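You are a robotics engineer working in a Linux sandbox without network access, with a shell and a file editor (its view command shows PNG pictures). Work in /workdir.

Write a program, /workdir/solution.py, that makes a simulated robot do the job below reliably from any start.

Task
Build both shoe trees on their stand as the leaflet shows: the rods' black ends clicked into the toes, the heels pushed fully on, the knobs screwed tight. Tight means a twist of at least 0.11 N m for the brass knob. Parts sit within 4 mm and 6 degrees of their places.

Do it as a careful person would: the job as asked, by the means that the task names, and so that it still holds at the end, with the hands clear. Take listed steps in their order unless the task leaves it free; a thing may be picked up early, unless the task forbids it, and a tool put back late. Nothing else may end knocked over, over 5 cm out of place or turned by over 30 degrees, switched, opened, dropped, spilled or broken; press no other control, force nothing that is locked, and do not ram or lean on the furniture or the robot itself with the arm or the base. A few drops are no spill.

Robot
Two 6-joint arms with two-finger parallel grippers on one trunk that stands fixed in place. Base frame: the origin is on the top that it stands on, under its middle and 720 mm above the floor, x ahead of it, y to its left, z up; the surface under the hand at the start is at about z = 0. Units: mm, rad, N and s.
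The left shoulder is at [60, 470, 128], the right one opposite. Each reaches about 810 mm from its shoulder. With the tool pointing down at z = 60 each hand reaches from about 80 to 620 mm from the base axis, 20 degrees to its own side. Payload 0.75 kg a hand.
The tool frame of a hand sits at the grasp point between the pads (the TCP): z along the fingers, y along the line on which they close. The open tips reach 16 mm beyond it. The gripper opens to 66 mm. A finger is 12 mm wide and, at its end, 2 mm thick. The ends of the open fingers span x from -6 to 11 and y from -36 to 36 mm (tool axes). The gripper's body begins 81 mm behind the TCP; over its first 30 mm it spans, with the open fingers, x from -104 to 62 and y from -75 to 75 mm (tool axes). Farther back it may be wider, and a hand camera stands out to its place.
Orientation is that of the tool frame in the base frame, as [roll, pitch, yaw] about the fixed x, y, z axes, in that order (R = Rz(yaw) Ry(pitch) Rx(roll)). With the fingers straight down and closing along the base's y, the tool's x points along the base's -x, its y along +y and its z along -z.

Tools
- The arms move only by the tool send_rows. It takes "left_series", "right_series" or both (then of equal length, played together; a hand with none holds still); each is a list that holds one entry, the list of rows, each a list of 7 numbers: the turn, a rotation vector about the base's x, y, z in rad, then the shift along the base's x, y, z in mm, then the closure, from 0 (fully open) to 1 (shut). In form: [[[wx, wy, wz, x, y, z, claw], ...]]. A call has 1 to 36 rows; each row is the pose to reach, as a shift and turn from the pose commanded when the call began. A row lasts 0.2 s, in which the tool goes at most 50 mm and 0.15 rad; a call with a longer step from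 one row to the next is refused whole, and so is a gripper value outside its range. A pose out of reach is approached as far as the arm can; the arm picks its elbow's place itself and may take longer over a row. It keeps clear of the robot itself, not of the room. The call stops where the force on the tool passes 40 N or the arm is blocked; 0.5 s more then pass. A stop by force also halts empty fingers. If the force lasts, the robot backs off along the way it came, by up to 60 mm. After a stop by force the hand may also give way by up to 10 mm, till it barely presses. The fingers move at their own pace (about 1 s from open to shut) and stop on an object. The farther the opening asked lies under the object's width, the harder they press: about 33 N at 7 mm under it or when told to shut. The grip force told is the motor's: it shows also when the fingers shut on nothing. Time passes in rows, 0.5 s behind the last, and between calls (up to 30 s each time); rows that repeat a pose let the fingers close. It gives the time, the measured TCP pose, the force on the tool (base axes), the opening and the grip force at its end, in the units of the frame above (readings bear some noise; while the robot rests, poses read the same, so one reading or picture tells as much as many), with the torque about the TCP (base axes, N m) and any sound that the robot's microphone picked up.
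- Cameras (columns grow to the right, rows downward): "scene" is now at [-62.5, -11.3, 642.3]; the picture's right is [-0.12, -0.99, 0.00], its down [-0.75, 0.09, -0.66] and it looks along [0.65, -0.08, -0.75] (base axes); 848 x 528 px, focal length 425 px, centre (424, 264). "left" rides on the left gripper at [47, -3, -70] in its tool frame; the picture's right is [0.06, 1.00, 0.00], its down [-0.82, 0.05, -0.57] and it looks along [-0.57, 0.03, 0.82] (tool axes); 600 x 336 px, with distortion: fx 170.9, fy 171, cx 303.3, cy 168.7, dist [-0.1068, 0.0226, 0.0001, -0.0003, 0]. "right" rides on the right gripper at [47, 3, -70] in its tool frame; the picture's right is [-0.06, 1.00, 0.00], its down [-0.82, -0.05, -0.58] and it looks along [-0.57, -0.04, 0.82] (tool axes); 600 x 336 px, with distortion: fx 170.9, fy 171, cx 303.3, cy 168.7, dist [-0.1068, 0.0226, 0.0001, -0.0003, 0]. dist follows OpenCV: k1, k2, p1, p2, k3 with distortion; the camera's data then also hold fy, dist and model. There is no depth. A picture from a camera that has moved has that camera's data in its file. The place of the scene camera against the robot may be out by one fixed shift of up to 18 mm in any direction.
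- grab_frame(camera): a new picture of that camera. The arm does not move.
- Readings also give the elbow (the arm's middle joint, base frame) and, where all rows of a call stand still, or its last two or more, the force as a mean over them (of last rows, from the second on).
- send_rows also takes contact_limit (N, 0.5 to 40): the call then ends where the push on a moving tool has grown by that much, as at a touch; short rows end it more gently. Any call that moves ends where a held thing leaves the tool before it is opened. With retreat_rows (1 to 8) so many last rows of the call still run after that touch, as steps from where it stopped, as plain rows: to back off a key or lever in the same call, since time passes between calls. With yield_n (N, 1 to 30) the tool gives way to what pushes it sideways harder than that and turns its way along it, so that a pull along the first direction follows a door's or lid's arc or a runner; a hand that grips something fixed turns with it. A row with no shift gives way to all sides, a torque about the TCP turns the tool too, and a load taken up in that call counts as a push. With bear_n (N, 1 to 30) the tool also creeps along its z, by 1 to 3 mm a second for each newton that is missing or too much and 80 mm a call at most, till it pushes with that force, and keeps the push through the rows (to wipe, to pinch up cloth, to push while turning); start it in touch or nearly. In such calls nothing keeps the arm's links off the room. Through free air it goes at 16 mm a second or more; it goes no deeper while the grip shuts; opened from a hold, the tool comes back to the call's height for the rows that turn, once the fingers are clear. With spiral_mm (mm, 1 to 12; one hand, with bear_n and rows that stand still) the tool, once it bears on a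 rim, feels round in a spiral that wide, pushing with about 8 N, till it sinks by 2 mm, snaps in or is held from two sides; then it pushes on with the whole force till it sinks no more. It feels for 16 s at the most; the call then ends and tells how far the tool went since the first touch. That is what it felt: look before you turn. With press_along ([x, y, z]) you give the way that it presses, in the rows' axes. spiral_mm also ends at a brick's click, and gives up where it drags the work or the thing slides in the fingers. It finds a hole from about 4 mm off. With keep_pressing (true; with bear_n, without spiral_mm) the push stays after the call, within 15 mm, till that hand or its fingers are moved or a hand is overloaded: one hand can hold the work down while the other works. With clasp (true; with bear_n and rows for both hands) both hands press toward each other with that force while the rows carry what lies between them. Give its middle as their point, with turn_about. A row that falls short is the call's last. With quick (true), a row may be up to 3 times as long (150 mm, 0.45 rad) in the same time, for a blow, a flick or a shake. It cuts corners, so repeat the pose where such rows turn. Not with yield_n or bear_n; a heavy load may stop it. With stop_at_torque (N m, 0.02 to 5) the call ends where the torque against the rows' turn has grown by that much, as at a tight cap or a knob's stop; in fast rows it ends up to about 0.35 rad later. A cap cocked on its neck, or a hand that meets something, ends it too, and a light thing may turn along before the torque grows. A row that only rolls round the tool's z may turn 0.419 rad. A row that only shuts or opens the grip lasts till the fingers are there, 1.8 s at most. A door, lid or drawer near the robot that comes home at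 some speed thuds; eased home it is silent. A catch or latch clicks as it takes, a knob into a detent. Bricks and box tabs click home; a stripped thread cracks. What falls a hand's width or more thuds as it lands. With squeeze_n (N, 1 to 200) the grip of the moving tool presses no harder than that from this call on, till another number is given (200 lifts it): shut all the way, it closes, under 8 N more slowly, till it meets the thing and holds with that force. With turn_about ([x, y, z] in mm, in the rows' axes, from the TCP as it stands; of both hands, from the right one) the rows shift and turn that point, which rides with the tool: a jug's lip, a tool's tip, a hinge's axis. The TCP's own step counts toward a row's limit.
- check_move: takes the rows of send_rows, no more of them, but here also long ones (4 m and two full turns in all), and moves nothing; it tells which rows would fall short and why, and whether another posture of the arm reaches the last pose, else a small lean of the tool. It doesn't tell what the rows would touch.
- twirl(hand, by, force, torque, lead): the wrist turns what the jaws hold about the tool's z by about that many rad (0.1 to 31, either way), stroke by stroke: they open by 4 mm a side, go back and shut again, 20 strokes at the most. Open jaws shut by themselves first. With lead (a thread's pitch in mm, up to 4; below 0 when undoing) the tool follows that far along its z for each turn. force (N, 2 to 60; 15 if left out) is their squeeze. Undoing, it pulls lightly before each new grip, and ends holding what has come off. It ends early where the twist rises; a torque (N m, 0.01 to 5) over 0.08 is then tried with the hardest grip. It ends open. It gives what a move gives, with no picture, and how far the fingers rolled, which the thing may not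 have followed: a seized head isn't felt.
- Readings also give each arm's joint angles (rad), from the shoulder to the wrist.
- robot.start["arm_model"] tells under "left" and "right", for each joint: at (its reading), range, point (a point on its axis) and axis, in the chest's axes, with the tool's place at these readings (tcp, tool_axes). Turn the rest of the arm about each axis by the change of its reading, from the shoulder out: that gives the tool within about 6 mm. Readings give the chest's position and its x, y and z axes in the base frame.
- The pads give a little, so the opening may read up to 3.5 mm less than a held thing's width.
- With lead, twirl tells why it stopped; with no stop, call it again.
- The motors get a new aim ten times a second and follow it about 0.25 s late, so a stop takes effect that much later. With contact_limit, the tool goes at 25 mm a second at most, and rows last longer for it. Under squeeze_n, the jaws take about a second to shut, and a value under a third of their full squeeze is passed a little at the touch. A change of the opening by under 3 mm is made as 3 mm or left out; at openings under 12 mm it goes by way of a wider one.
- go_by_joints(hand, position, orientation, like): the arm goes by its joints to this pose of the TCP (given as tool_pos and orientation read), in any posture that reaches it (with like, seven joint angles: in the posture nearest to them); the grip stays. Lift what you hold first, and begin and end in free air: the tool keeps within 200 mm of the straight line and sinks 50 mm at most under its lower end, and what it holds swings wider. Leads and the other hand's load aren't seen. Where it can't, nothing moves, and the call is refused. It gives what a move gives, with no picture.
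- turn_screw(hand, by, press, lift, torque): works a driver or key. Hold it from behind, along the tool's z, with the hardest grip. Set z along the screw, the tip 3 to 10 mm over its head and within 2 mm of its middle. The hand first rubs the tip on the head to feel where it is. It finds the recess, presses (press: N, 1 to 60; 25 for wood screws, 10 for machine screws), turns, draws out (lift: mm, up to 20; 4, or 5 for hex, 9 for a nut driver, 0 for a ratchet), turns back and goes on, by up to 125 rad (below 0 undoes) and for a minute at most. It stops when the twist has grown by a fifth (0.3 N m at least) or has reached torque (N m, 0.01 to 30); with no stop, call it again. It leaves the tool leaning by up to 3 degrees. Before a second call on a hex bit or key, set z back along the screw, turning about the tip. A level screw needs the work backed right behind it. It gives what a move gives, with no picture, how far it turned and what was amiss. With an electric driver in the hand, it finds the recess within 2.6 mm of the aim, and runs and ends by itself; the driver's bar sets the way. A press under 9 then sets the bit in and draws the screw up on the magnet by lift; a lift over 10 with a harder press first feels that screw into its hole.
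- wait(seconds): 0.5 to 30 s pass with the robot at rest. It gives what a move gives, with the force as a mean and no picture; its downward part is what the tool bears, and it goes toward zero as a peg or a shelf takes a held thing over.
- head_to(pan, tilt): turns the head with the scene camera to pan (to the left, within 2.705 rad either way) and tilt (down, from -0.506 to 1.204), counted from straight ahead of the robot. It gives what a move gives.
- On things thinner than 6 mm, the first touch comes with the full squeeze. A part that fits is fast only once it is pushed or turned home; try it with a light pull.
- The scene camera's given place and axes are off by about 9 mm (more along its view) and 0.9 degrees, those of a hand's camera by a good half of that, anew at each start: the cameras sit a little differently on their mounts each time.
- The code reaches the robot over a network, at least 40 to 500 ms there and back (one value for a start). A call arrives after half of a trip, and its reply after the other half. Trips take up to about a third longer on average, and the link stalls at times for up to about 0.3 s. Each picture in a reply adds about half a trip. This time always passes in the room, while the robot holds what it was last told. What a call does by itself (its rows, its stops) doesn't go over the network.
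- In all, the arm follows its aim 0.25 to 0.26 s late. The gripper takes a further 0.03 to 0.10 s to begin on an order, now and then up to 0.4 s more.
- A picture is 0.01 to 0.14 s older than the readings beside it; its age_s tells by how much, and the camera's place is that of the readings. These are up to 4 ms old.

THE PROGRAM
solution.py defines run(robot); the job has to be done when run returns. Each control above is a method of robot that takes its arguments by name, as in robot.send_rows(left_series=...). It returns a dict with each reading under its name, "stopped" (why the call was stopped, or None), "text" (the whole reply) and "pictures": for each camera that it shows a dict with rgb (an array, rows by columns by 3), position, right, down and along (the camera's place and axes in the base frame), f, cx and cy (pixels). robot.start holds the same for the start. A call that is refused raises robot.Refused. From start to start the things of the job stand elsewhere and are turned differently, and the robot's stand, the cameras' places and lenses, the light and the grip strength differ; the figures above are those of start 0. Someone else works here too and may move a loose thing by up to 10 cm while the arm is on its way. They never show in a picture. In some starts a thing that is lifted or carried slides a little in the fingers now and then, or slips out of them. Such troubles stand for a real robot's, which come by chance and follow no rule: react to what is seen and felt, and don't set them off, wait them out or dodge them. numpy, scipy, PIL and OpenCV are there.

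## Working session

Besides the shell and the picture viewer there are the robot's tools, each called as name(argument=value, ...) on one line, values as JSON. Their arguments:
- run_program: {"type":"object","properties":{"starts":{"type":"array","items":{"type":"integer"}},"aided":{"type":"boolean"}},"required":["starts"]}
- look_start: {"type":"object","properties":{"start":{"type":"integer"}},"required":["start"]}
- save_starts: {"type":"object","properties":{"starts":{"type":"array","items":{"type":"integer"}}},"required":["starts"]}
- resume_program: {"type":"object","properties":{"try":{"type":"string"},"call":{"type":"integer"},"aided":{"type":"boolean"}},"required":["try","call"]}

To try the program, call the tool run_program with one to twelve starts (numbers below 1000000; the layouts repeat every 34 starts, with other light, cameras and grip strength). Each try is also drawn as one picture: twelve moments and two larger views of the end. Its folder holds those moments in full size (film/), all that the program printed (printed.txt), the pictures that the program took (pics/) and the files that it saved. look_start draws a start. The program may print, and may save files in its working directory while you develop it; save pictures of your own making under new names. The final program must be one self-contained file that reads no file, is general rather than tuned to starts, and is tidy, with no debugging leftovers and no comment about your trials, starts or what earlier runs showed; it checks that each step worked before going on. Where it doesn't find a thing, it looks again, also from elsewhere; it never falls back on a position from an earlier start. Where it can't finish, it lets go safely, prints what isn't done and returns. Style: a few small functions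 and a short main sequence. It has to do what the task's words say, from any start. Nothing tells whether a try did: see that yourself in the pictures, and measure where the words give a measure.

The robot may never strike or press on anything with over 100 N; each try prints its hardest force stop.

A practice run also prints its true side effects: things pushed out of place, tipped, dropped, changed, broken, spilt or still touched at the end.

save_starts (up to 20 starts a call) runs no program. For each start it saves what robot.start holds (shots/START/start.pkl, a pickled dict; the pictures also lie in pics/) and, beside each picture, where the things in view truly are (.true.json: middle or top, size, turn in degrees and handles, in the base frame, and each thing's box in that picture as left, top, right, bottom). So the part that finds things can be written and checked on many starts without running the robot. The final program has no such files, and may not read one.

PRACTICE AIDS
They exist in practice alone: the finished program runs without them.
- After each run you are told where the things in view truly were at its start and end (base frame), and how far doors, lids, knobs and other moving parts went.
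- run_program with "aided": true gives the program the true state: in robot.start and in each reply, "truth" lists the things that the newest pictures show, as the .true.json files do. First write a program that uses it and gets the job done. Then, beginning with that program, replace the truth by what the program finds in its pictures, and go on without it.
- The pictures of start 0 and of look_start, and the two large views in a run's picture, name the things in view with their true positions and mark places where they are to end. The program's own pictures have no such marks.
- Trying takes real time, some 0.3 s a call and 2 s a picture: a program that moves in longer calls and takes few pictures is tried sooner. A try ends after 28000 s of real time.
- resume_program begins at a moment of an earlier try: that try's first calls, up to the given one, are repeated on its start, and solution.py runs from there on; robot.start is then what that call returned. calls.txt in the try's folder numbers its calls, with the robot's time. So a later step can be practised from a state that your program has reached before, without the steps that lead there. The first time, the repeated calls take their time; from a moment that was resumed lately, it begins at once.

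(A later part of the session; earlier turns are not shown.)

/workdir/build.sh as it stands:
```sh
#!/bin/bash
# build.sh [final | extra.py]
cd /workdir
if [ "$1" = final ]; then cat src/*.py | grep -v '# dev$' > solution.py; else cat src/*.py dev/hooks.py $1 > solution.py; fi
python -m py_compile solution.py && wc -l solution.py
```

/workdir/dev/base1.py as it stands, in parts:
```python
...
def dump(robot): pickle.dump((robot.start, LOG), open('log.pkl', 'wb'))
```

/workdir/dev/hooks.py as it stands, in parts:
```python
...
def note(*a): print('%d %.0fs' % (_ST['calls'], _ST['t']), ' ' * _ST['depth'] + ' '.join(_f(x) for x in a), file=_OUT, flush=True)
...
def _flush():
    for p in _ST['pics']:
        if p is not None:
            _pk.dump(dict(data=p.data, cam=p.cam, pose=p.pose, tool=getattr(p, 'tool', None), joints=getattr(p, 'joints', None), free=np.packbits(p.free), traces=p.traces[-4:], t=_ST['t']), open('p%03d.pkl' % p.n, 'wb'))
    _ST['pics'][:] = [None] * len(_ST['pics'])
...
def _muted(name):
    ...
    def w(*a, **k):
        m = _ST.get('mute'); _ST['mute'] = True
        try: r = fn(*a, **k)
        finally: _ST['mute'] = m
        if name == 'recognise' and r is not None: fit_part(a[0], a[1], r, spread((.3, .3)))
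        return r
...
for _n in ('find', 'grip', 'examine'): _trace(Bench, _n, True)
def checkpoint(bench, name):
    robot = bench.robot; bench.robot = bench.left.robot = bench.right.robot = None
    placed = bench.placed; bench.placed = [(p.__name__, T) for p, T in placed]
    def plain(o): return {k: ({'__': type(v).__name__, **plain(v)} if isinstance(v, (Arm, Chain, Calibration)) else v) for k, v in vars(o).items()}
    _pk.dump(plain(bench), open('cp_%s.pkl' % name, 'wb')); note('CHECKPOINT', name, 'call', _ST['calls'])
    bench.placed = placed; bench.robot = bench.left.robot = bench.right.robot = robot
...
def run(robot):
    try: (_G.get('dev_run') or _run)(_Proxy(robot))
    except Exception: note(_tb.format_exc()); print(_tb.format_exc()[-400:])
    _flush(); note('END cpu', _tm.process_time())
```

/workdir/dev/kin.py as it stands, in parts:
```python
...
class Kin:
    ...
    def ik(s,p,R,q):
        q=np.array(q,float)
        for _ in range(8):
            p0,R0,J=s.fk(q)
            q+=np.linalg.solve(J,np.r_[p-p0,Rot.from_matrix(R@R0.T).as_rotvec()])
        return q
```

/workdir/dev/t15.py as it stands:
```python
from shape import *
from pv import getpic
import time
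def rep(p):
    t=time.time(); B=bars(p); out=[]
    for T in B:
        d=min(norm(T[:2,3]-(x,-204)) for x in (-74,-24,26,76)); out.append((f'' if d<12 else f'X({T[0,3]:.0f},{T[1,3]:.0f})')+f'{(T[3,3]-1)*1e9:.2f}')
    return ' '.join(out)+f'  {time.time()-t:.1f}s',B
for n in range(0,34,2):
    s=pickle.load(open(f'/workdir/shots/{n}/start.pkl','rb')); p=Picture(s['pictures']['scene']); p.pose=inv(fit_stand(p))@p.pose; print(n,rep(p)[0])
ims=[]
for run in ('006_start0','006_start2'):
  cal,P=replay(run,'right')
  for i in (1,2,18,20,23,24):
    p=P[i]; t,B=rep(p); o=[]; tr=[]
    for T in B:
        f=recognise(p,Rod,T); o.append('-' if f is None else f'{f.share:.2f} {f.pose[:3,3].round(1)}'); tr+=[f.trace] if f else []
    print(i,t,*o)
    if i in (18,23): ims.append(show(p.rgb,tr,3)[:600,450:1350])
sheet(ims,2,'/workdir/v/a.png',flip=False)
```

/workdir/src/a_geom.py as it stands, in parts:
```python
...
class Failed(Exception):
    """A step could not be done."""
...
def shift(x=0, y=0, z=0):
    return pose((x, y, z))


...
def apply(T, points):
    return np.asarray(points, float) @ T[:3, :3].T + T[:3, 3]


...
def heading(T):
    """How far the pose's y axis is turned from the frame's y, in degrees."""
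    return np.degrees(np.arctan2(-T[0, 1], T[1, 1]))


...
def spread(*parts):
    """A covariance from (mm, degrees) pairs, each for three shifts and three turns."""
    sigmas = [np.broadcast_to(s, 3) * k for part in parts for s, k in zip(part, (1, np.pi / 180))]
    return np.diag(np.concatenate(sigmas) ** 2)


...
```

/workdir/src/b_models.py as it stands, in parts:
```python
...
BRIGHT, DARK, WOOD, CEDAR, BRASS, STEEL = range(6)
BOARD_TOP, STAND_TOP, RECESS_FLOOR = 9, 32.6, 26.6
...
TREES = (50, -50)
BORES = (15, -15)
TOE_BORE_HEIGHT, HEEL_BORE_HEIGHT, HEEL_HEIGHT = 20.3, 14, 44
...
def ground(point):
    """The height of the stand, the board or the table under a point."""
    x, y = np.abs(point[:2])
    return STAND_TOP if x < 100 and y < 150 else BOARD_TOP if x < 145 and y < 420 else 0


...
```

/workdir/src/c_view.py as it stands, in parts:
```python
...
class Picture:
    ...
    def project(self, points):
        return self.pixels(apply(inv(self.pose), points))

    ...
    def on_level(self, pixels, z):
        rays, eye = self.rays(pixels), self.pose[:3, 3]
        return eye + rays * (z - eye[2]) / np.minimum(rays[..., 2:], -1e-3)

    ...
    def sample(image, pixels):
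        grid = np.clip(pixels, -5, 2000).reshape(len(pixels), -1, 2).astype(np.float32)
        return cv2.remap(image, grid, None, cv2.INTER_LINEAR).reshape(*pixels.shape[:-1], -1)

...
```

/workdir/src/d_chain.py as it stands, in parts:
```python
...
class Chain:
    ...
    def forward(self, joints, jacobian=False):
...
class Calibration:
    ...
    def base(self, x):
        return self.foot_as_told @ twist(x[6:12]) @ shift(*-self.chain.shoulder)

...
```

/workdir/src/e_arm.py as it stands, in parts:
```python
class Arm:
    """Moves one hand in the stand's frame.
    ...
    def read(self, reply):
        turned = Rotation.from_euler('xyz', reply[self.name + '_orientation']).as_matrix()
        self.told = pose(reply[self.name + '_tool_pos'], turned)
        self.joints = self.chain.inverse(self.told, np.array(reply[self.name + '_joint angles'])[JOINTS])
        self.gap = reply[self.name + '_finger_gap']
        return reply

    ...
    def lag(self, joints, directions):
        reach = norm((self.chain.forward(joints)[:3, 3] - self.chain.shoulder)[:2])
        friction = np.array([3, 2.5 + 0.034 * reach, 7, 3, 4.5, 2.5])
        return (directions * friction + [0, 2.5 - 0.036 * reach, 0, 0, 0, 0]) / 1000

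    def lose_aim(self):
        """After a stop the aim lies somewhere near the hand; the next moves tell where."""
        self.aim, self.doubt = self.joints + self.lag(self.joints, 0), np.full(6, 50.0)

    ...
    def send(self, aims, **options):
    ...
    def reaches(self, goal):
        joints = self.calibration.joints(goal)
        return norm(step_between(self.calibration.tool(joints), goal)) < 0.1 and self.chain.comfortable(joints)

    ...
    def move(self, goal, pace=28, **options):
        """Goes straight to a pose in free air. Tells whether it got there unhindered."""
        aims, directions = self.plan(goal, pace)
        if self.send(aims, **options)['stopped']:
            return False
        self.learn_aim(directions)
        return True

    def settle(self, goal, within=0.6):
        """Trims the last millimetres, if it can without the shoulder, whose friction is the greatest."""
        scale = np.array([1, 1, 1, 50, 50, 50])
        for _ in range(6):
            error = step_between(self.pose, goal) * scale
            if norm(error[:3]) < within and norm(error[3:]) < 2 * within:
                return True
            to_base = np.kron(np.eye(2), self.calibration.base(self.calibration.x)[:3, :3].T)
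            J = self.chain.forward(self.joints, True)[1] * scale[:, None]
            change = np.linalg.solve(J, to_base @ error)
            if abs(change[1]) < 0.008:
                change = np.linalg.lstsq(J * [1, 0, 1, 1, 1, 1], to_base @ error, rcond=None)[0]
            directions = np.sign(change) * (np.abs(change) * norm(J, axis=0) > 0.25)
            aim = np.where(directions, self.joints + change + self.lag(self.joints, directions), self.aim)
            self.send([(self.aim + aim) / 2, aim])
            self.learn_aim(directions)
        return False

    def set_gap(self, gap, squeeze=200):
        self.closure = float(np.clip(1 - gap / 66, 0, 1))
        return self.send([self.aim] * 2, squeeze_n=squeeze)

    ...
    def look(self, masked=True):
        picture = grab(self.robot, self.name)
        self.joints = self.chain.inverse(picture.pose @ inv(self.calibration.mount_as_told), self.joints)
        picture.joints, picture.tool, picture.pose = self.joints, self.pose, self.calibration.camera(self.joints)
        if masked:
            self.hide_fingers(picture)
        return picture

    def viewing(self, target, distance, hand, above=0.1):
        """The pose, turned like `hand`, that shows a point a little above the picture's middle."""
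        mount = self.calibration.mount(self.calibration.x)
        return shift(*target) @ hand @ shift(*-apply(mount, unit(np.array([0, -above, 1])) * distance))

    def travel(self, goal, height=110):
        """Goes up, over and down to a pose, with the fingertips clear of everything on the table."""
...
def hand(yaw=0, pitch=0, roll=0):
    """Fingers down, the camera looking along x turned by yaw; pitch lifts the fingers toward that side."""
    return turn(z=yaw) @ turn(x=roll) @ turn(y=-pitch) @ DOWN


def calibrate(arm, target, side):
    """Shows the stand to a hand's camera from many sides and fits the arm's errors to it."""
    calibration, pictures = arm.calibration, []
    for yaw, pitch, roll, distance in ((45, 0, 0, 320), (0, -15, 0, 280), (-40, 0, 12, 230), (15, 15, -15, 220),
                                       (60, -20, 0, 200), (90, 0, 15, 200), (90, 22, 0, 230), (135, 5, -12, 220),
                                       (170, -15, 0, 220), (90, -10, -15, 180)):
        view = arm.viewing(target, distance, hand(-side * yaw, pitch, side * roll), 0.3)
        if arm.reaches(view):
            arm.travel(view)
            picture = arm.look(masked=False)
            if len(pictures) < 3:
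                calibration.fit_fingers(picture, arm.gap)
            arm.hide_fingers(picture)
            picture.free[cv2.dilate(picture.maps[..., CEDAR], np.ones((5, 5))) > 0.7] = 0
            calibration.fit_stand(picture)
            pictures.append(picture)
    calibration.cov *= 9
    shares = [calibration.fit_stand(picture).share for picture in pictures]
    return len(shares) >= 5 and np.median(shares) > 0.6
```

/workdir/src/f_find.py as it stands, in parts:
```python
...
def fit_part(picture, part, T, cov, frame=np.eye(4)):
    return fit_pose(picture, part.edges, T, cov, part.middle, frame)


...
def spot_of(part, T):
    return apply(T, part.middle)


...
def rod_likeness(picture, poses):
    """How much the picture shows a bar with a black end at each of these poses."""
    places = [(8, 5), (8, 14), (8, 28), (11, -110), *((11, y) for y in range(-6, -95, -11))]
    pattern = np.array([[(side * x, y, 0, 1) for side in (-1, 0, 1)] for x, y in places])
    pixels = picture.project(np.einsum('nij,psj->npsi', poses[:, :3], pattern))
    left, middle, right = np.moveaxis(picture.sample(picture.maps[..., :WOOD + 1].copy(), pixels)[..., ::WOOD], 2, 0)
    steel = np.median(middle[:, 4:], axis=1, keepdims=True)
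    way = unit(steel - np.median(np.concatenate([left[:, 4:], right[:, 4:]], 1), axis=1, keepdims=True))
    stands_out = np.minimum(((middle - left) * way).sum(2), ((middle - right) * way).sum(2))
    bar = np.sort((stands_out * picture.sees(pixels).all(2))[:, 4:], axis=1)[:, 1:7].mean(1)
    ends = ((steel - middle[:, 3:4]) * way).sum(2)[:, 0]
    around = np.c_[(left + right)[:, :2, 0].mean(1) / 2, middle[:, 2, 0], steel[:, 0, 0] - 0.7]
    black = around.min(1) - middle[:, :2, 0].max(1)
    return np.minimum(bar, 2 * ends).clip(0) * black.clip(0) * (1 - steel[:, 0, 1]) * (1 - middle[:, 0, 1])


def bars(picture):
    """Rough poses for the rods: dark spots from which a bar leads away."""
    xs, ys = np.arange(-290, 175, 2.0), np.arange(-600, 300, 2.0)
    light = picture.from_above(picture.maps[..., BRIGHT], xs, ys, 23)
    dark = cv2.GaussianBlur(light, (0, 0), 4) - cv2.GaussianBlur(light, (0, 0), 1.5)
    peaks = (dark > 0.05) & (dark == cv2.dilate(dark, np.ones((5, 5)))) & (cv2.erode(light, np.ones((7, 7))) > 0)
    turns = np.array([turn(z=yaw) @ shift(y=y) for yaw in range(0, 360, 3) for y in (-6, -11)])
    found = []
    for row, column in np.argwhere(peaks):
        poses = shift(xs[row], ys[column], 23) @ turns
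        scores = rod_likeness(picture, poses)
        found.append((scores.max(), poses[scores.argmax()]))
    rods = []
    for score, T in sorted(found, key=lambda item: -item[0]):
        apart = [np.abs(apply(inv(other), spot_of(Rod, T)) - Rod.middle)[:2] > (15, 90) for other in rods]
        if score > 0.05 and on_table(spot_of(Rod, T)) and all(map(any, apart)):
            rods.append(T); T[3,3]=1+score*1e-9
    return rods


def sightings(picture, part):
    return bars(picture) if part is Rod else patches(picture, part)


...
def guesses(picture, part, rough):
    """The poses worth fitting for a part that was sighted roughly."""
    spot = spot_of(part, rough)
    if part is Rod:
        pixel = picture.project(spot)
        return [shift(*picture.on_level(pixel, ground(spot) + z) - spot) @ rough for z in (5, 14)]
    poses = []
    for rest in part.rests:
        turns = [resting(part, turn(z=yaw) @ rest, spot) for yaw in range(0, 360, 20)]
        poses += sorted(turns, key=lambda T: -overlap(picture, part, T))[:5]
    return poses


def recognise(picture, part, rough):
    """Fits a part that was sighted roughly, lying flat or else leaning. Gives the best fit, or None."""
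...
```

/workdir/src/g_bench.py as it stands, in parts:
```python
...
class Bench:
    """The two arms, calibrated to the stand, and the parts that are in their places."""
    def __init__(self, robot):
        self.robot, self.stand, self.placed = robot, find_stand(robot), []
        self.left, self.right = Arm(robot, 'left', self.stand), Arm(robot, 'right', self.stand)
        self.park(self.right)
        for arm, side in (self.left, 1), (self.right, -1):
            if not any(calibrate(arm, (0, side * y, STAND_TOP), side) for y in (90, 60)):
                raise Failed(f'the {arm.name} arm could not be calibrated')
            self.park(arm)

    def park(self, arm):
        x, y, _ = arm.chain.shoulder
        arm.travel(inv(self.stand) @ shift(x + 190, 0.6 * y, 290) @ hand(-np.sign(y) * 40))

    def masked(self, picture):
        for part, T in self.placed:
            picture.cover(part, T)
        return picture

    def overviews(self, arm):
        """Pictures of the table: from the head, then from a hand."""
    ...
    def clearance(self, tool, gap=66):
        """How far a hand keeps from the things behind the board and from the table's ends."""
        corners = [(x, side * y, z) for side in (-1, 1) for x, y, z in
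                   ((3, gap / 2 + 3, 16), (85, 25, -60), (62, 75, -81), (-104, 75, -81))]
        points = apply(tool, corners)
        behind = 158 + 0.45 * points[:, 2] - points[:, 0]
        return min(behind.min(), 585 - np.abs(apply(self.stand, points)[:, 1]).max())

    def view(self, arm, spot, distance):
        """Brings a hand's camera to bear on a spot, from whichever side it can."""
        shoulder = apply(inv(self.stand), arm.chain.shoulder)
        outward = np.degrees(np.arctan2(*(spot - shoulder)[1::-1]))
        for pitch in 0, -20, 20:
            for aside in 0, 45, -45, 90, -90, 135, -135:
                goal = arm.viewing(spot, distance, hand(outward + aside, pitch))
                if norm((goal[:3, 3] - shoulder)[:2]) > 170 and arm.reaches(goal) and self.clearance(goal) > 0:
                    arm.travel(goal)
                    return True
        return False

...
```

```bash
cd /workdir; python - <<'E'
s=open('src/f_find.py').read()
s=s.replace("rods.append(T); T[3,3]=1+score*1e-9","rods.append(T)")
s=s.replace("picture.sample(picture.maps[..., :WOOD + 1].copy(), pixels)[..., ::WOOD]","picture.sample(picture.maps, pixels)[..., [BRIGHT, WOOD]]")
s=s.replace('''        pixel = picture.project(spot)
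        return [shift(*picture.on_level(pixel, ground(spot) + z) - spot) @ rough for z in (5, 14)]
''','''        flanks = apply(rough, [[(x, y, 0) for y in range(-90, 0, 2)] for x in (-8, 8)])
        wood = picture.sample(picture.maps, picture.project(flanks))[..., WOOD]
        on_rests = ground(spot) == BOARD_TOP and (wood > 0.5).sum(1).min() >= 3
        return [shift(*picture.on_level(picture.project(spot), ground(spot) + (14 if on_rests else 5)) - spot) @ rough]
''')
open('src/f_find.py','w').write(s)

s=open('src/e_arm.py').read()
s=s.replace('''    def set_gap(''','''    def press(self, direction, force, rows=8, **options):
        """Creeps along a direction till the hand pushes with a force."""
        along = self.calibration.base(self.calibration.x)[:3, :3].T @ direction
        reply = self.send([self.aim] * rows, bear_n=force, press_along=along.tolist(), **options)
        self.lose_aim()
        return reply

    def set_gap(''')
s=s.replace('''        view = arm.viewing(target, distance, hand(-side * yaw, pitch, side * roll), 0.3)
        if arm.reaches(view):
            arm.travel(view)
''','''        views = [arm.viewing((0, side * y, STAND_TOP), distance, hand(-side * yaw, pitch, side * roll), 0.3)
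                 for y in range(70, 200, 25)]
        view = next(filter(arm.reaches, views), None)
        if view is not None:
            arm.travel(view)
''').replace("def calibrate(arm, target, side)","def calibrate(arm, side)")
s=s.replace("aim = np.where(directions, self.joints + change + self.lag(self.joints, directions), self.aim)","aim = self.joints + change * np.abs(directions) + self.lag(self.joints, directions)")
s=s.replace("for _ in range(6):\n            error","for _ in range(8):\n            error")
open('src/e_arm.py','w').write(s)

s=open('src/g_bench.py').read()
s=s.replace("if not any(calibrate(arm, (0, side * y, STAND_TOP), side) for y in (90, 60)):","if not (calibrate(arm, side) or calibrate(arm, side)):")
a=s.index("    def view(self"); 
s=s[:a]+'''    def view(self, arm, spot, distance, facing=None, above=0.1):
        """Brings a hand's camera to bear on a spot, from whichever side it can."""
        shoulder = apply(inv(self.stand), arm.chain.shoulder)
        outward = np.degrees(np.arctan2(*(spot - shoulder)[1::-1]))
        yaws = [] if facing is None else [facing, facing + 180]
        for pitch in 0, -20, 20:
            for yaw in yaws + [outward + aside for aside in (0, 45, -45, 90, -90, 135, -135)]:
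                goal = arm.viewing(spot, distance, hand(yaw, pitch), above)
                if norm((goal[:3, 3] - shoulder)[:2]) > 170 and arm.reaches(goal) and self.clearance(goal) > 0:
                    arm.travel(goal)
                    return True
        return False

    def examine(self, arm, part, rough):
        """Looks closely at a part that was sighted and gives its fit, or None."""
        for _ in range(3):
            spot = spot_of(part, rough)
            if not self.view(arm, spot, *((175, heading(rough), 0.5) if part is Rod else (190,))):
                break
            picture = self.masked(arm.look())
            near = nearest_first(part, sightings(picture, part), spot)
            if not near or norm(spot_of(part, near[0]) - spot) > 140:
                break
            rough = near[0]
            if norm(spot_of(part, rough) - spot) < 25:
                return recognise(picture, part, rough)
        return None

    def find(self, arm, part, toward):
        """Looks for a loose part, beginning with the one nearest to a point."""
        for picture in self.overviews(arm):
            for rough in nearest_first(part, sightings(picture, part)[:4], toward):
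                fit = self.examine(arm, part, rough)
                if fit is not None:
                    return fit
        raise Failed(f'no {part.name} was found')

    def grip(self, arm, part, fit, goal, width, opening=66):
        """Takes hold of a part, watching it on the way. Gives its pose in the hand, or None."""
        arm.set_gap(opening)
        arm.travel(goal @ shift(z=-55))
        for back in 22, 0:
            before = fit.pose
            fit = fit_part(self.masked(arm.look()), part, before, fit.cov + spread(((1, 1, 0.1), (0.1, 0.1, 1))))
            if fit.share < 0.5:
                return None
            goal = fit.pose @ inv(before) @ goal
            if not arm.move(goal @ shift(z=-back), pace=10):
                return None
            arm.settle(goal @ shift(z=-back), 1)
        arm.look()
        held = inv(arm.pose) @ fit.pose
        arm.set_gap(0)
        if abs(arm.gap + 1.5 - width) > 4:
            arm.set_gap(opening)
            return None
        arm.look()
        return held


def nearest_first(part, poses, point):
    return sorted(poses, key=lambda T: norm(spot_of(part, T) - point))


def in_hand(arm, part, held):
    """Where a held part sits in the fingers now, or None if it is not there."""
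    picture = arm.look()
    fit = fit_part(picture, part, held, spread(((2.5, 1.2, 2.5), (1.5, 4, 1.5))), picture.tool)
    return fit.pose if fit.share > 0.5 else None


def seat_toe(bench, x):
    arm, place = bench.left, shift(x, 16, RECESS_FLOOR) @ (shift(2.5) if x > 0 else shift(y=-3.5))
    fit = bench.find(arm, Toe, (x, 200, 0))
    held = bench.grip(arm, Toe, fit, fit.pose @ shift(0, 24, 14) @ hand(-90, 20) @ shift(-3, 0, -16), 63)
    arm.move(shift(z=55) @ arm.pose)
    in_hand(arm, Toe, held)
    arm.move(shift(z=36) @ place @ inv(held))
    arm.move(shift(z=9) @ place @ inv(held), pace=8)
    arm.settle(shift(z=9) @ place @ inv(held), 0.7)
    in_hand(arm, Toe, held)
    arm.press([0, 0, -1], 6)
    note('toe at', arm.pose @ held)
    if (arm.pose @ held)[2, 3] > RECESS_FLOOR + 2.5:
        arm.press([0, 0, -1], 10, spiral_mm=5)
        note('toe at', arm.pose @ held)
    in_hand(arm, Toe, held)
    arm.set_gap(66)
    arm.move(arm.pose @ shift(z=-60))
    fit = fit_part(arm.look(), Toe, shift(x, 16, RECESS_FLOOR), spread((2, 2)))
    bench.placed.append((Toe, fit.pose))


def insert_rod(bench, x, side):
    arm = bench.right
    arm.travel(arm.viewing((x, 16, 47), 150, hand(90, 15), 0.0))
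    toe = fit_part(arm.look(), Toe, shift(x, 16, RECESS_FLOOR), spread(((1.5, 1.5, 0.5), (0.4, 0.4, 1)))).pose
    fit = bench.find(arm, Rod, (x, -200, 0))
    held = bench.grip(arm, Rod, fit, fit.pose @ shift(y=-47) @ hand(90) @ shift(-3, 0, -7), 10, 28)
    arm.move(shift(z=45) @ arm.pose)
    in_hand(arm, Rod, held)
    place = toe @ shift(side, 0, TOE_BORE_HEIGHT)
    arm.move(place @ shift(0, -50, 18) @ inv(held))
    arm.move(place @ shift(y=-38) @ inv(held), pace=6)
    held = in_hand(arm, Rod, held)
    arm.settle(place @ shift(y=-23) @ inv(held), 0.5)
    in_hand(arm, Rod, held)
    note('rod at', inv(place) @ arm.pose @ held)
    arm.press(place[:3, 1], 20, spiral_mm=4)
    note('rod at', inv(place) @ arm.pose @ held)
    held = in_hand(arm, Rod, held)
    note('rod at', inv(place) @ arm.pose @ held)
    arm.set_gap(22)
    arm.move(shift(z=50) @ arm.pose)
    fit_part(arm.look(), Rod, place, spread((3, 2)))
    bench.placed.append((Rod, place))


def run(robot):
    bench = Bench(robot)
    checkpoint(bench, 'cal')
    for x in TREES:
        seat_toe(bench, x)
    bench.park(bench.left)
    checkpoint(bench, 'toes')
    for x in TREES:
        for side in BORES:
            insert_rod(bench, x, side)
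    bench.park(bench.right)
    checkpoint(bench, 'rods')
'''
open('src/g_bench.py','w').write(s)
s=open('dev/hooks.py').read()
s=s.replace("'blobs'","'sightings'").replace("fit_part(a[0], a[1], r, spread","fit_part(a[0], a[1], r.pose, spread")
s=s.replace("def checkpoint(",'''_send = Arm.send; _SENDS = []
def _s(self, aims, **k):
    a0, q0 = self.aim, self.joints; r = _send(self, aims, **k)
    _SENDS.append(dict(arm=self.name, call=_ST['calls'], a0=a0, q0=q0, aim=aims[-1], q=self.joints, doubt=self.doubt.copy(), F=r[self.name + '_force'], M=r[self.name + '_torque'], k=k, n=len(aims), gap=self.gap, J=self.chain.forward(self.joints, True)[1], lag0=self.lag(self.joints, 0), text=r['text']))
    return r
Arm.send = _s
def checkpoint(''').replace("_flush(); note('END cpu'","_pk.dump(_SENDS, open('sends.pkl', 'wb')); _flush(); note('END cpu'")
open('dev/hooks.py','w').write(s)
E
cd dev; sed -i 's/range(0,34,2)/(0,2)/' t15.py; python t15.py | cut -c1-200; cd ..; ./build.sh
```

```text
0 0.00 0.00 0.00 0.00 X(-190,-589)0.00  2.2s
2 0.00 0.00 0.00 0.00 X(173,282)0.00  1.8s
1   1.0s
2 0.00 0.00 0.00 0.00 X(53,-158)0.00 X(-53,-158)0.00  0.9s 0.99 [  25.8 -204.4   23. ] 1.01 [  76.2 -204.1   23. ] 0.99 [ -24.4 -204.3   23. ] 1.01 [ -74.7 -204.4   23. ] - -
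18 X(53,-236)0.00  0.7s -
20   0.6s
23 0.00 0.00 0.00 0.00  0.7s 0.90 [ -74.6 -203.9   22.9] 0.96 [ -24.4 -203.8   23. ] 0.98 [  26.  -204.1   23. ] 0.91 [  76.5 -204.1   23. ]
24 X(17,-247)0.00  0.6s -
1 0.00 0.00  1.0s 0.90 [ -24.1 -203.7   22.9] 0.98 [  26.  -203.5   22.9]
2 0.00 0.00 0.00 0.00 X(-51,-158)0.00  0.8s 1.02 [  25.9 -204.4   23. ] 1.03 [  76.3 -204.4   23. ] 0.99 [ -24.4 -204.7   23. ] 0.97 [ -74.6 -204.6   23. ] -
18 X(-80,-245)0.00  0.7s -
20 X(-78,-259)0.00  0.6s -
23 0.00 0.00 0.00  0.6s 0.91 [ -24.5 -204.5   23. ] 1.00 [ -74.7 -203.7   22.9] 0.97 [  76.3 -203.5   22.9]
24 X(63,-247)0.00  0.6s -
1099 solution.py
```

```bash
cd /workdir; ls; wc -l src/*.py dev/hooks.py; cat build.sh
```

```text
__pycache__
build.sh
dev
pics
runs
shots
solution.py
src
start0
v
   81 src/a_geom.py
  165 src/b_models.py
  150 src/c_view.py
   98 src/d_chain.py
  169 src/e_arm.py
  152 src/f_find.py
  176 src/g_bench.py
  108 dev/hooks.py
 1099 total
#!/bin/bash
# build.sh [final | extra.py]
cd /workdir
if [ "$1" = final ]; then cat src/*.py | grep -v '# dev$' > solution.py; else cat src/*.py dev/hooks.py $1 > solution.py; fi
python -m py_compile solution.py && wc -l solution.py
```

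```bash
cd /workdir; cat src/a_geom.py src/b_models.py src/c_view.py
```

```text
"""Builds two shoe trees on their stand: toes, rods, heels, knobs.

Poses are 4 x 4 matrices in the stand's frame (mm): the origin lies on the table
under the stand's middle, y points to the toes' tips and z up. Each arm is
calibrated to that frame by fitting the stand's edges in its camera's pictures.
"""
import cv2
import numpy as np
from numpy.linalg import inv, norm
from scipy.spatial.transform import Rotation

cv2.setNumThreads(1)


class Failed(Exception):
    """A step could not be done."""


# ---------------------------------------------------------------- poses

def pose(position=(0, 0, 0), rotation=np.eye(3)):
    T = np.eye(4)
    T[:3, :3], T[:3, 3] = rotation, position
    return T


def shift(x=0, y=0, z=0):
    return pose((x, y, z))


def twist(step):
    """The pose for a shift and a rotation vector."""
    return pose(step[:3], cv2.Rodrigues(np.array(step[3:6], float))[0])


def turn(x=0, y=0, z=0):
    """The pose for a rotation vector in degrees."""
    return twist(np.radians([0, 0, 0, x, y, z]))


def about(point, T):
    """The motion T, done about a point."""
    return shift(*point) @ T @ inv(shift(*point))


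def step_between(A, B):
    """The shift and the rotation vector from A to B, in the outer frame's axes."""
    return np.r_[B[:3, 3] - A[:3, 3], Rotation.from_matrix(B[:3, :3] @ A[:3, :3].T).as_rotvec()]


def stepped(T, step):
    return pose(T[:3, 3] + step[:3], twist(step)[:3, :3] @ T[:3, :3])


def apply(T, points):
    return np.asarray(points, float) @ T[:3, :3].T + T[:3, 3]


def unit(vectors):
    return vectors / (norm(vectors, axis=-1, keepdims=True) + 1e-12)


def heading(T):
    """How far the pose's y axis is turned from the frame's y, in degrees."""
    return np.degrees(np.arctan2(-T[0, 1], T[1, 1]))


def lean(T):
    """The angle of the pose's z axis to the vertical, in degrees."""
    return np.degrees(np.arccos(np.clip(T[2, 2], -1, 1)))


def spread(*parts):
    """A covariance from (mm, degrees) pairs, each for three shifts and three turns."""
    sigmas = [np.broadcast_to(s, 3) * k for part in parts for s, k in zip(part, (1, np.pi / 180))]
    return np.diag(np.concatenate(sigmas) ** 2)


DOWN = turn(y=180)
FLAT = spread(((2, 2, 0.25), (0.2, 0.2, 3)))



# ---------------------------------------------------------------- shapes

# Edges are (points, directions, cues). A cue tells what is seen to the left of the direction.
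BRIGHT, DARK, WOOD, CEDAR, BRASS, STEEL = range(6)

BOARD_TOP, STAND_TOP, RECESS_FLOOR = 9, 32.6, 26.6
BOARD = np.array([(x, y, BOARD_TOP) for x, y in ((-145, -420), (145, -420), (145, 420), (-145, 420))])
RECESS = [(31.2, 14.6), (32.9, 38), (34.4, 64), (31.5, 92.6), (23, 115), (15.7, 123.5)]
TREES = (50, -50)
BORES = (15, -15)
TOE_BORE_HEIGHT, HEEL_BORE_HEIGHT, HEEL_HEIGHT = 20.3, 14, 44


def line(a, b, cue, spacing=6):
    a, b = np.array(a, float), np.array(b, float)
    count = max(2, round(norm(b - a) / spacing))
    points = a + (b - a) * (np.arange(count)[:, None] + 0.5) / count
    return points, np.tile(unit(b - a), (count, 1)), np.full(count, cue)


def polyline(corners, cue, spacing=6):
    return joined(*(line(a, b, cue, spacing) for a, b in zip(corners, corners[1:])))


def joined(*edges):
    return tuple(np.concatenate(parts) for parts in zip(*edges))


def ring(middle, radius, axis, count=24):
    """Points round a frame axis, anticlockwise as seen from its positive end."""
    angles = np.arange(count) * 2 * np.pi / count
    flat = np.c_[np.zeros(count), np.cos(angles), np.sin(angles)]
    return np.array(middle, float) + radius * np.roll(flat, axis, 1)


def turned(axis, *profile):
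    """A body of revolution about a frame axis, from (place, radius) pairs."""
    return np.vstack([ring(place * np.eye(3)[axis], radius, axis) for place, radius in profile])


def domed(*sections):
    """A body with a flat underside along y, from (place, half width, height) sections."""
    arch = [(0.97, 0), *((np.cos(a) ** 0.74, 0.3 + 0.7 * np.sin(a) ** 0.94) for a in np.linspace(0, 1.57, 14))]
    return np.array([(side * u * w, y, v * h) for y, w, h in sections for u, v in arch for side in (-1, 1)])


def outline(body, eye, cue, spacing=3, without=None):
    """The silhouette of a convex body, less what overlaps another one."""
    along = unit(body.mean(0) - eye)
    right = unit(np.cross(along, np.eye(3)[np.abs(along).argmin()]))

    def flat(points):
        seen = (points - eye) @ np.array([right, np.cross(along, right), along]).T
        return np.float32(norm(body.mean(0) - eye) * seen[:, :2] / np.maximum(seen[:, 2:], 1))

    hull = cv2.convexHull(flat(body), clockwise=True, returnPoints=False)[:, 0]
    corners = body[np.r_[hull, hull[0]]]
    walked = np.r_[0, np.cumsum(norm(np.diff(flat(corners), axis=0), axis=1))]
    stops = np.arange(spacing / 2, walked[-1], spacing)
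    k = np.searchsorted(walked, stops) - 1
    a, b = corners[k], corners[k + 1]
    points = a + (b - a) * ((stops - walked[k]) / np.diff(walked)[k])[:, None]
    keep = np.ones(len(k), bool)
    if without is not None:
        other = cv2.convexHull(flat(without))
        keep = np.array([cv2.pointPolygonTest(other, point, True) < -0.5 for point in flat(points).tolist()])
    return points[keep], unit(b - a)[keep], np.full(keep.sum(), cue)


def bore(middle, radius, facing, eye):
    """The dark mouth of a bore in a face that looks along y (facing 1) or against it (-1)."""
    points = ring(middle, radius, 1, 10)[::facing]
    edge = points, unit(np.roll(points, -1, 0) - np.roll(points, 1, 0)), np.full(len(points), DARK)
    return edge if facing * unit(eye - middle)[1] > 0.25 else tuple(part[:0] for part in edge)


def stand_edges(eye):
    z = STAND_TOP
    edges = [line((100.3, -138, z), (100.3, 125, z), WOOD if eye[0] < 100 else BRIGHT),
             line((-100.3, 125, z), (-100.3, -138, z), WOOD if eye[0] > -100 else BRIGHT),
             line((-88, -150.3, z), (88, -150.3, z), WOOD if eye[1] > -150 else BRIGHT, 4)]
    for a, b in zip(BOARD, np.roll(BOARD, -1, 0)):
        if np.cross(b - a, eye - a)[2] > 0:
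            edges.append(line(a, b, DARK, 10))
    edges.append(line((-85, 132.5, 48), (85, 132.5, 48), BRIGHT) if eye[1] < 120 else
                 line((85, 147, 48), (-85, 147, 48), BRIGHT))
    for x in TREES:
        rim = [(x - w, y, z) for w, y in RECESS[::-1]] + [(x + w, y, z) for w, y in RECESS]
        edges.append(polyline(rim, DARK))
    return joined(*edges)


def ground(point):
    """The height of the stand, the board or the table under a point."""
    x, y = np.abs(point[:2])
    return STAND_TOP if x < 100 and y < 150 else BOARD_TOP if x < 145 and y < 420 else 0


def finger_rim(side, gap):
    """A finger's outline as its camera sees it, in the tool's frame: outer side, tip, inner side."""
    rim = [(15.6, 260, -25), (15.6, 23.5, -25), (12.1, 13, -5), (8.5, 2, 16), (7.5, 0, 16), (-1.3, 0, 16),
           (-20.9, 5.3, -40), (-33, 8.6, -75), (-33, 260, -75)]
    return (np.array(rim) + (0, gap / 2 + 0.15, 0)) * (1, side, 1)


def finger_edges(gap):
    rims = [finger_rim(side, gap)[2:7][::side] for side in (-1, 1)]
    return joined(*(polyline(rim, DARK, 2.5) for rim in rims))


class Toe:
    """Its frame: the middle of the back face's lower edge, y to the tip."""
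    name, cue = 'toe', CEDAR
    middle, rests, turns = np.array([0, 48, 19]), [np.eye(4)], 24
    body = domed((0.6, 28.9, 54.7), (24, 31.3, 49.8), (49, 32.9, 41.8), (75, 30.3, 32),
                 (97.5, 23, 25.8), (109.5, 12.5, 19.9), (115, 4.5, 16.5))

    @classmethod
    def edges(cls, eye):
        return joined(outline(cls.body, eye, CEDAR), *(bore((x, 0, TOE_BORE_HEIGHT), 3.8, -1, eye) for x in BORES))


class Rod:
    """Its frame: the shoulder between the steel and the black end, y to the black end."""
    name, cue = 'rod', STEEL
    middle, rests, turns = np.array([0, -44, 0]), [np.eye(4)], 24
    steel = turned(1, (-96, 3.7), (-95, 4.6), (0, 4.6))
    tip = turned(1, (0, 3.7), (18, 3.7), (20, 2.2))
    body = np.vstack([steel, tip])

    @classmethod
    def edges(cls, eye):
        steel = outline(cls.steel, eye, STEEL, 0.7, cls.tip)
        keep = (steel[0][:, 1] < -94.9) | (np.arange(len(steel[0])) % 6 == 0)
        return joined([part[keep] for part in steel], outline(cls.tip, eye, DARK, 1.5, cls.steel))


class Heel:
    """Its frame: the middle of its underside, y to the face with the bores."""
    name, cue = 'heel', CEDAR
    middle, rests, turns = np.array([0, 2, 22]), [np.eye(4)], 18
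    plan = [(26, 26), *((26 * np.cos(a), -26 * np.sin(a)) for a in np.linspace(0, np.pi, 25)), (-26, 26)]
    body = np.array([(x, y, z) for x, y in plan for z in (0, HEEL_HEIGHT)])
    stud = turned(2, (HEEL_HEIGHT + 1, 2.4), (HEEL_HEIGHT + 7.5, 2.4))

    @classmethod
    def edges(cls, eye):
        stud = outline(cls.stud, eye, BRASS, 2, None if eye[2] > HEEL_HEIGHT else cls.body)
        bores = (bore((x, 26, HEEL_BORE_HEIGHT), 5.6, 1, eye) for x in BORES)
        return joined(outline(cls.body, eye, CEDAR, 3, None), stud, *bores)


class Knob:
    """Its frame: the mouth of its thread, z to the top of its head."""
    name, cue = 'knob', BRASS
    middle, rests, turns = np.array([0, 0, 13]), [np.eye(4), turn(x=90), turn(x=180)], 12
    head = turned(2, (9, 10.5), (10, 11.4), (20.3, 11.4), (22, 9.8))
    neck = turned(2, (0, 6.6), (9, 6.6))
    body = np.vstack([head, neck])

    @classmethod
    def edges(cls, eye):
        return joined(outline(cls.head, eye, BRASS, 1.5, cls.neck), outline(cls.neck, eye, BRASS, 1.5, cls.head))

# ---------------------------------------------------------------- pictures

def ramp(values, low, high):
    return np.clip((values - low) / (high - low), 0, 1)


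class Picture:
    """A picture with its lens, its camera's pose and maps of what each pixel may be."""

    def __init__(self, data):
        axes = np.array([data['right'], data['down'], data['along']]).T
        self.pose = pose(data['position'], Rotation.from_matrix(axes).as_matrix())
        self.focal = np.array([data['f'], data.get('fy', data['f'])])
        self.middle = np.array([data['cx'], data['cy']])
        self.dist = np.array(data.get('dist', np.zeros(5)))[:2]
        rgb = cv2.GaussianBlur(data['rgb'].astype(np.float32), (0, 0), 0.6)
        self.rgb = rgb * self.white_balance(rgb)
        self.maps = self.materials(cv2.GaussianBlur(self.rgb, (0, 0), 0.7))
        self.free = np.ones(rgb.shape[:2], np.uint8)

    @staticmethod
    def white_balance(rgb):
        pixels = rgb[::4, ::4].reshape(-1, 3)
        pixels = pixels[(pixels.mean(1) > 55) & (pixels.max(1) < 250)]
        tints = pixels / pixels.mean(1, keepdims=True)
        tint = np.ones(3)
        for width in (0.3, 0.15, 0.08):
            near = norm(tints - tint, axis=1) < width
            if near.sum() > 50:
                tint = np.median(tints[near], axis=0)
        return (1 / tint).astype(np.float32)

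    @staticmethod
    def materials(rgb):
        r, g, b = np.moveaxis(rgb, 2, 0)
        total = r + g + b + 15
        wood = ramp((r - b) / total, 0.035, 0.1)
        redness = (r - 1.8 * g + 0.8 * b) / total
        cedar = wood * ramp(redness, 0.015, 0.05) * ramp(-redness, -0.36, -0.28)
        brass = ramp((g - b) / total, 0.17, 0.25) * ramp(-redness, 0.01, 0.06)
        light = np.log(total) * 1.5
        return np.dstack([light, -light, wood, cedar, brass, light - 1.5 * wood])

    def pixels(self, points):
        """Where points given in the camera's frame are seen."""
        flat = points[..., :2] / np.maximum(points[..., 2:], 1e-3)
        r2 = np.minimum((flat ** 2).sum(-1, keepdims=True), 9)
        return flat * (1 + self.dist[0] * r2 + self.dist[1] * r2 ** 2) * self.focal + self.middle

    def project(self, points):
        return self.pixels(apply(inv(self.pose), points))

    def rays(self, pixels):
        bent = (np.asarray(pixels, float) - self.middle) / self.focal
        flat = bent
        for _ in range(20):
            r2 = (flat ** 2).sum(-1, keepdims=True)
            flat = (flat + bent / (1 + self.dist[0] * r2 + self.dist[1] * r2 ** 2)) / 2
        return unit(np.concatenate([flat, np.ones_like(r2)], -1)) @ self.pose[:3, :3].T

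    def on_level(self, pixels, z):
        rays, eye = self.rays(pixels), self.pose[:3, 3]
        return eye + rays * (z - eye[2]) / np.minimum(rays[..., 2:], -1e-3)

    @staticmethod
    def sample(image, pixels):
        grid = np.clip(pixels, -5, 2000).reshape(len(pixels), -1, 2).astype(np.float32)
        return cv2.remap(image, grid, None, cv2.INTER_LINEAR).reshape(*pixels.shape[:-1], -1)

    def sees(self, pixels):
        u, v = np.moveaxis(np.rint(np.clip(pixels, 0, 2000)).astype(int), -1, 0)
        rows, columns = self.free.shape
        inside = (u > 2) & (u < columns - 3) & (v > 2) & (v < rows - 3)
        return inside & (self.free[v * inside, u * inside] > 0)

    def hide(self, outline, margin=3):
        """Leaves what lies within an outline of pixels out of later fits."""
        outline = [np.int32(np.clip(outline, -3000, 3000))]
        cv2.fillPoly(self.free, outline, 0)
        cv2.polylines(self.free, outline, True, 0, 2 * margin + 1)

    def cover(self, part, T, margin=3):
        self.hide(cv2.convexHull(np.float32(self.project(apply(T, part.body)))), margin)

    def from_above(self, image, xs, ys, z):
        """A map of the picture laid out on a level, with x down its rows."""
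        pixels = self.project(np.stack(np.broadcast_arrays(xs[:, None], ys, z), -1))
        return self.sample(np.ascontiguousarray(image), pixels)[..., 0] * self.sees(pixels)

    def find_edges(self, pixels, normals, cues, reach):
        """Looks along each normal for the edge that has its cue on the inner side."""
        steps = np.arange(-np.ceil(reach.max()) - 3, np.ceil(reach.max()) + 3.1, 0.5)
        line = pixels[:, None] + steps[:, None] * normals[:, None]
        beside = (normals[:, ::-1] * [1.2, -1.2])[:, None]
        colour = sum(self.sample(self.rgb, line + k * beside) for k in (-1, 0, 1)) / 3
        cue = np.zeros(line.shape[:2])
        for kind in np.unique(cues):
            layer = np.ascontiguousarray(self.maps[..., kind])
            cue[cues == kind] = self.sample(layer, line[cues == kind])[..., 0]
        slope = norm(colour[:, 5:-3] - colour[:, 3:-5], axis=2)
        contrast = np.clip(cue[:, :-8] - cue[:, 8:], 0, 1)
        offsets = steps[4:-4]
        peak = (slope >= np.roll(slope, 1, 1)) & (slope >= np.roll(slope, -1, 1))
        peak &= (np.abs(offsets) <= reach[:, None]) & (contrast > 0.1) & (slope > 3)
        score = peak * contrast * np.sqrt(slope) * np.exp(-(offsets / reach[:, None]) ** 2)
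        best, rows = np.clip(score.argmax(1), 1, len(offsets) - 2), np.arange(len(pixels))
        a, b, c = (slope[rows, best + k] for k in (-1, 0, 1))
        offset = offsets[best] + 0.5 * np.clip((a - c) / (2 * (a - 2 * b + c) - 1e-9), -1, 1)
        found = pixels + offset[:, None] * normals
        return found, (score[rows, best] > 0) & self.sees(found)


class Fit:
    """Fits a model's edges to a picture.

    `place(x)` is the model's pose in the camera's frame; x has a Gaussian prior.
    `edges(eye)` gives points, directions and cues of the edges seen from `eye`.
    `share` is the part of the visible edge points that were found where the fit puts them.
    """

    def __init__(self, picture, edges, place, mean, cov, start=None):
        self.x, self.cov = np.array(mean if start is None else start, float), cov
        self.share, self.count = 0.0, 0
        prior, delta = inv(cov), np.sqrt(np.diag(cov)) * 1e-3
        for narrowing in (1, 0.6, 0.35, 0.2, 0.1, 0):
            T = place(self.x)
            points, directions, cues = edges(inv(T)[:3, 3])
            pixels = picture.pixels(apply(T, points))
            seen = picture.sees(pixels) & (apply(T, points)[:, 2] > 15)
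            if seen.sum() < 6:
                return
            points, directions, cues, pixels = points[seen], directions[seen], cues[seen], pixels[seen]
            normals = unit(picture.pixels(apply(T, points + directions)) - pixels)[:, ::-1] * [-1, 1]
            moved = [picture.pixels(apply(place(self.x + d), points)) - pixels for d in np.diag(delta)]
            J = (np.array(moved) * normals).sum(2).T / delta
            reach = np.clip(3 * np.sqrt(((J @ cov) * J).sum(1)), 2.5, 30)
            reach = np.maximum(narrowing * reach, 2.5)
            found, valid = picture.find_edges(pixels, normals, cues, reach)
            gaps, step = ((found - pixels) * normals).sum(1), np.zeros(len(mean))
            noise = 0.3 ** 2 * (1 + valid.sum() / 20)
            for width in (3, 1.5, 1, 1, 1):
                weights = valid / (1 + ((gaps - J @ step) / (width * reach / 5)) ** 2) / noise
                self.cov = inv(prior + (J.T * weights) @ J)
                step = self.cov @ (J.T @ (weights * gaps) - prior @ (self.x - mean))
            self.x = self.x + step
        good = valid & (np.abs(gaps - J @ step) < 1)
        self.share, self.count = good.mean(), int(good.sum())
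        self.trace = pixels, found, good  # dev
```

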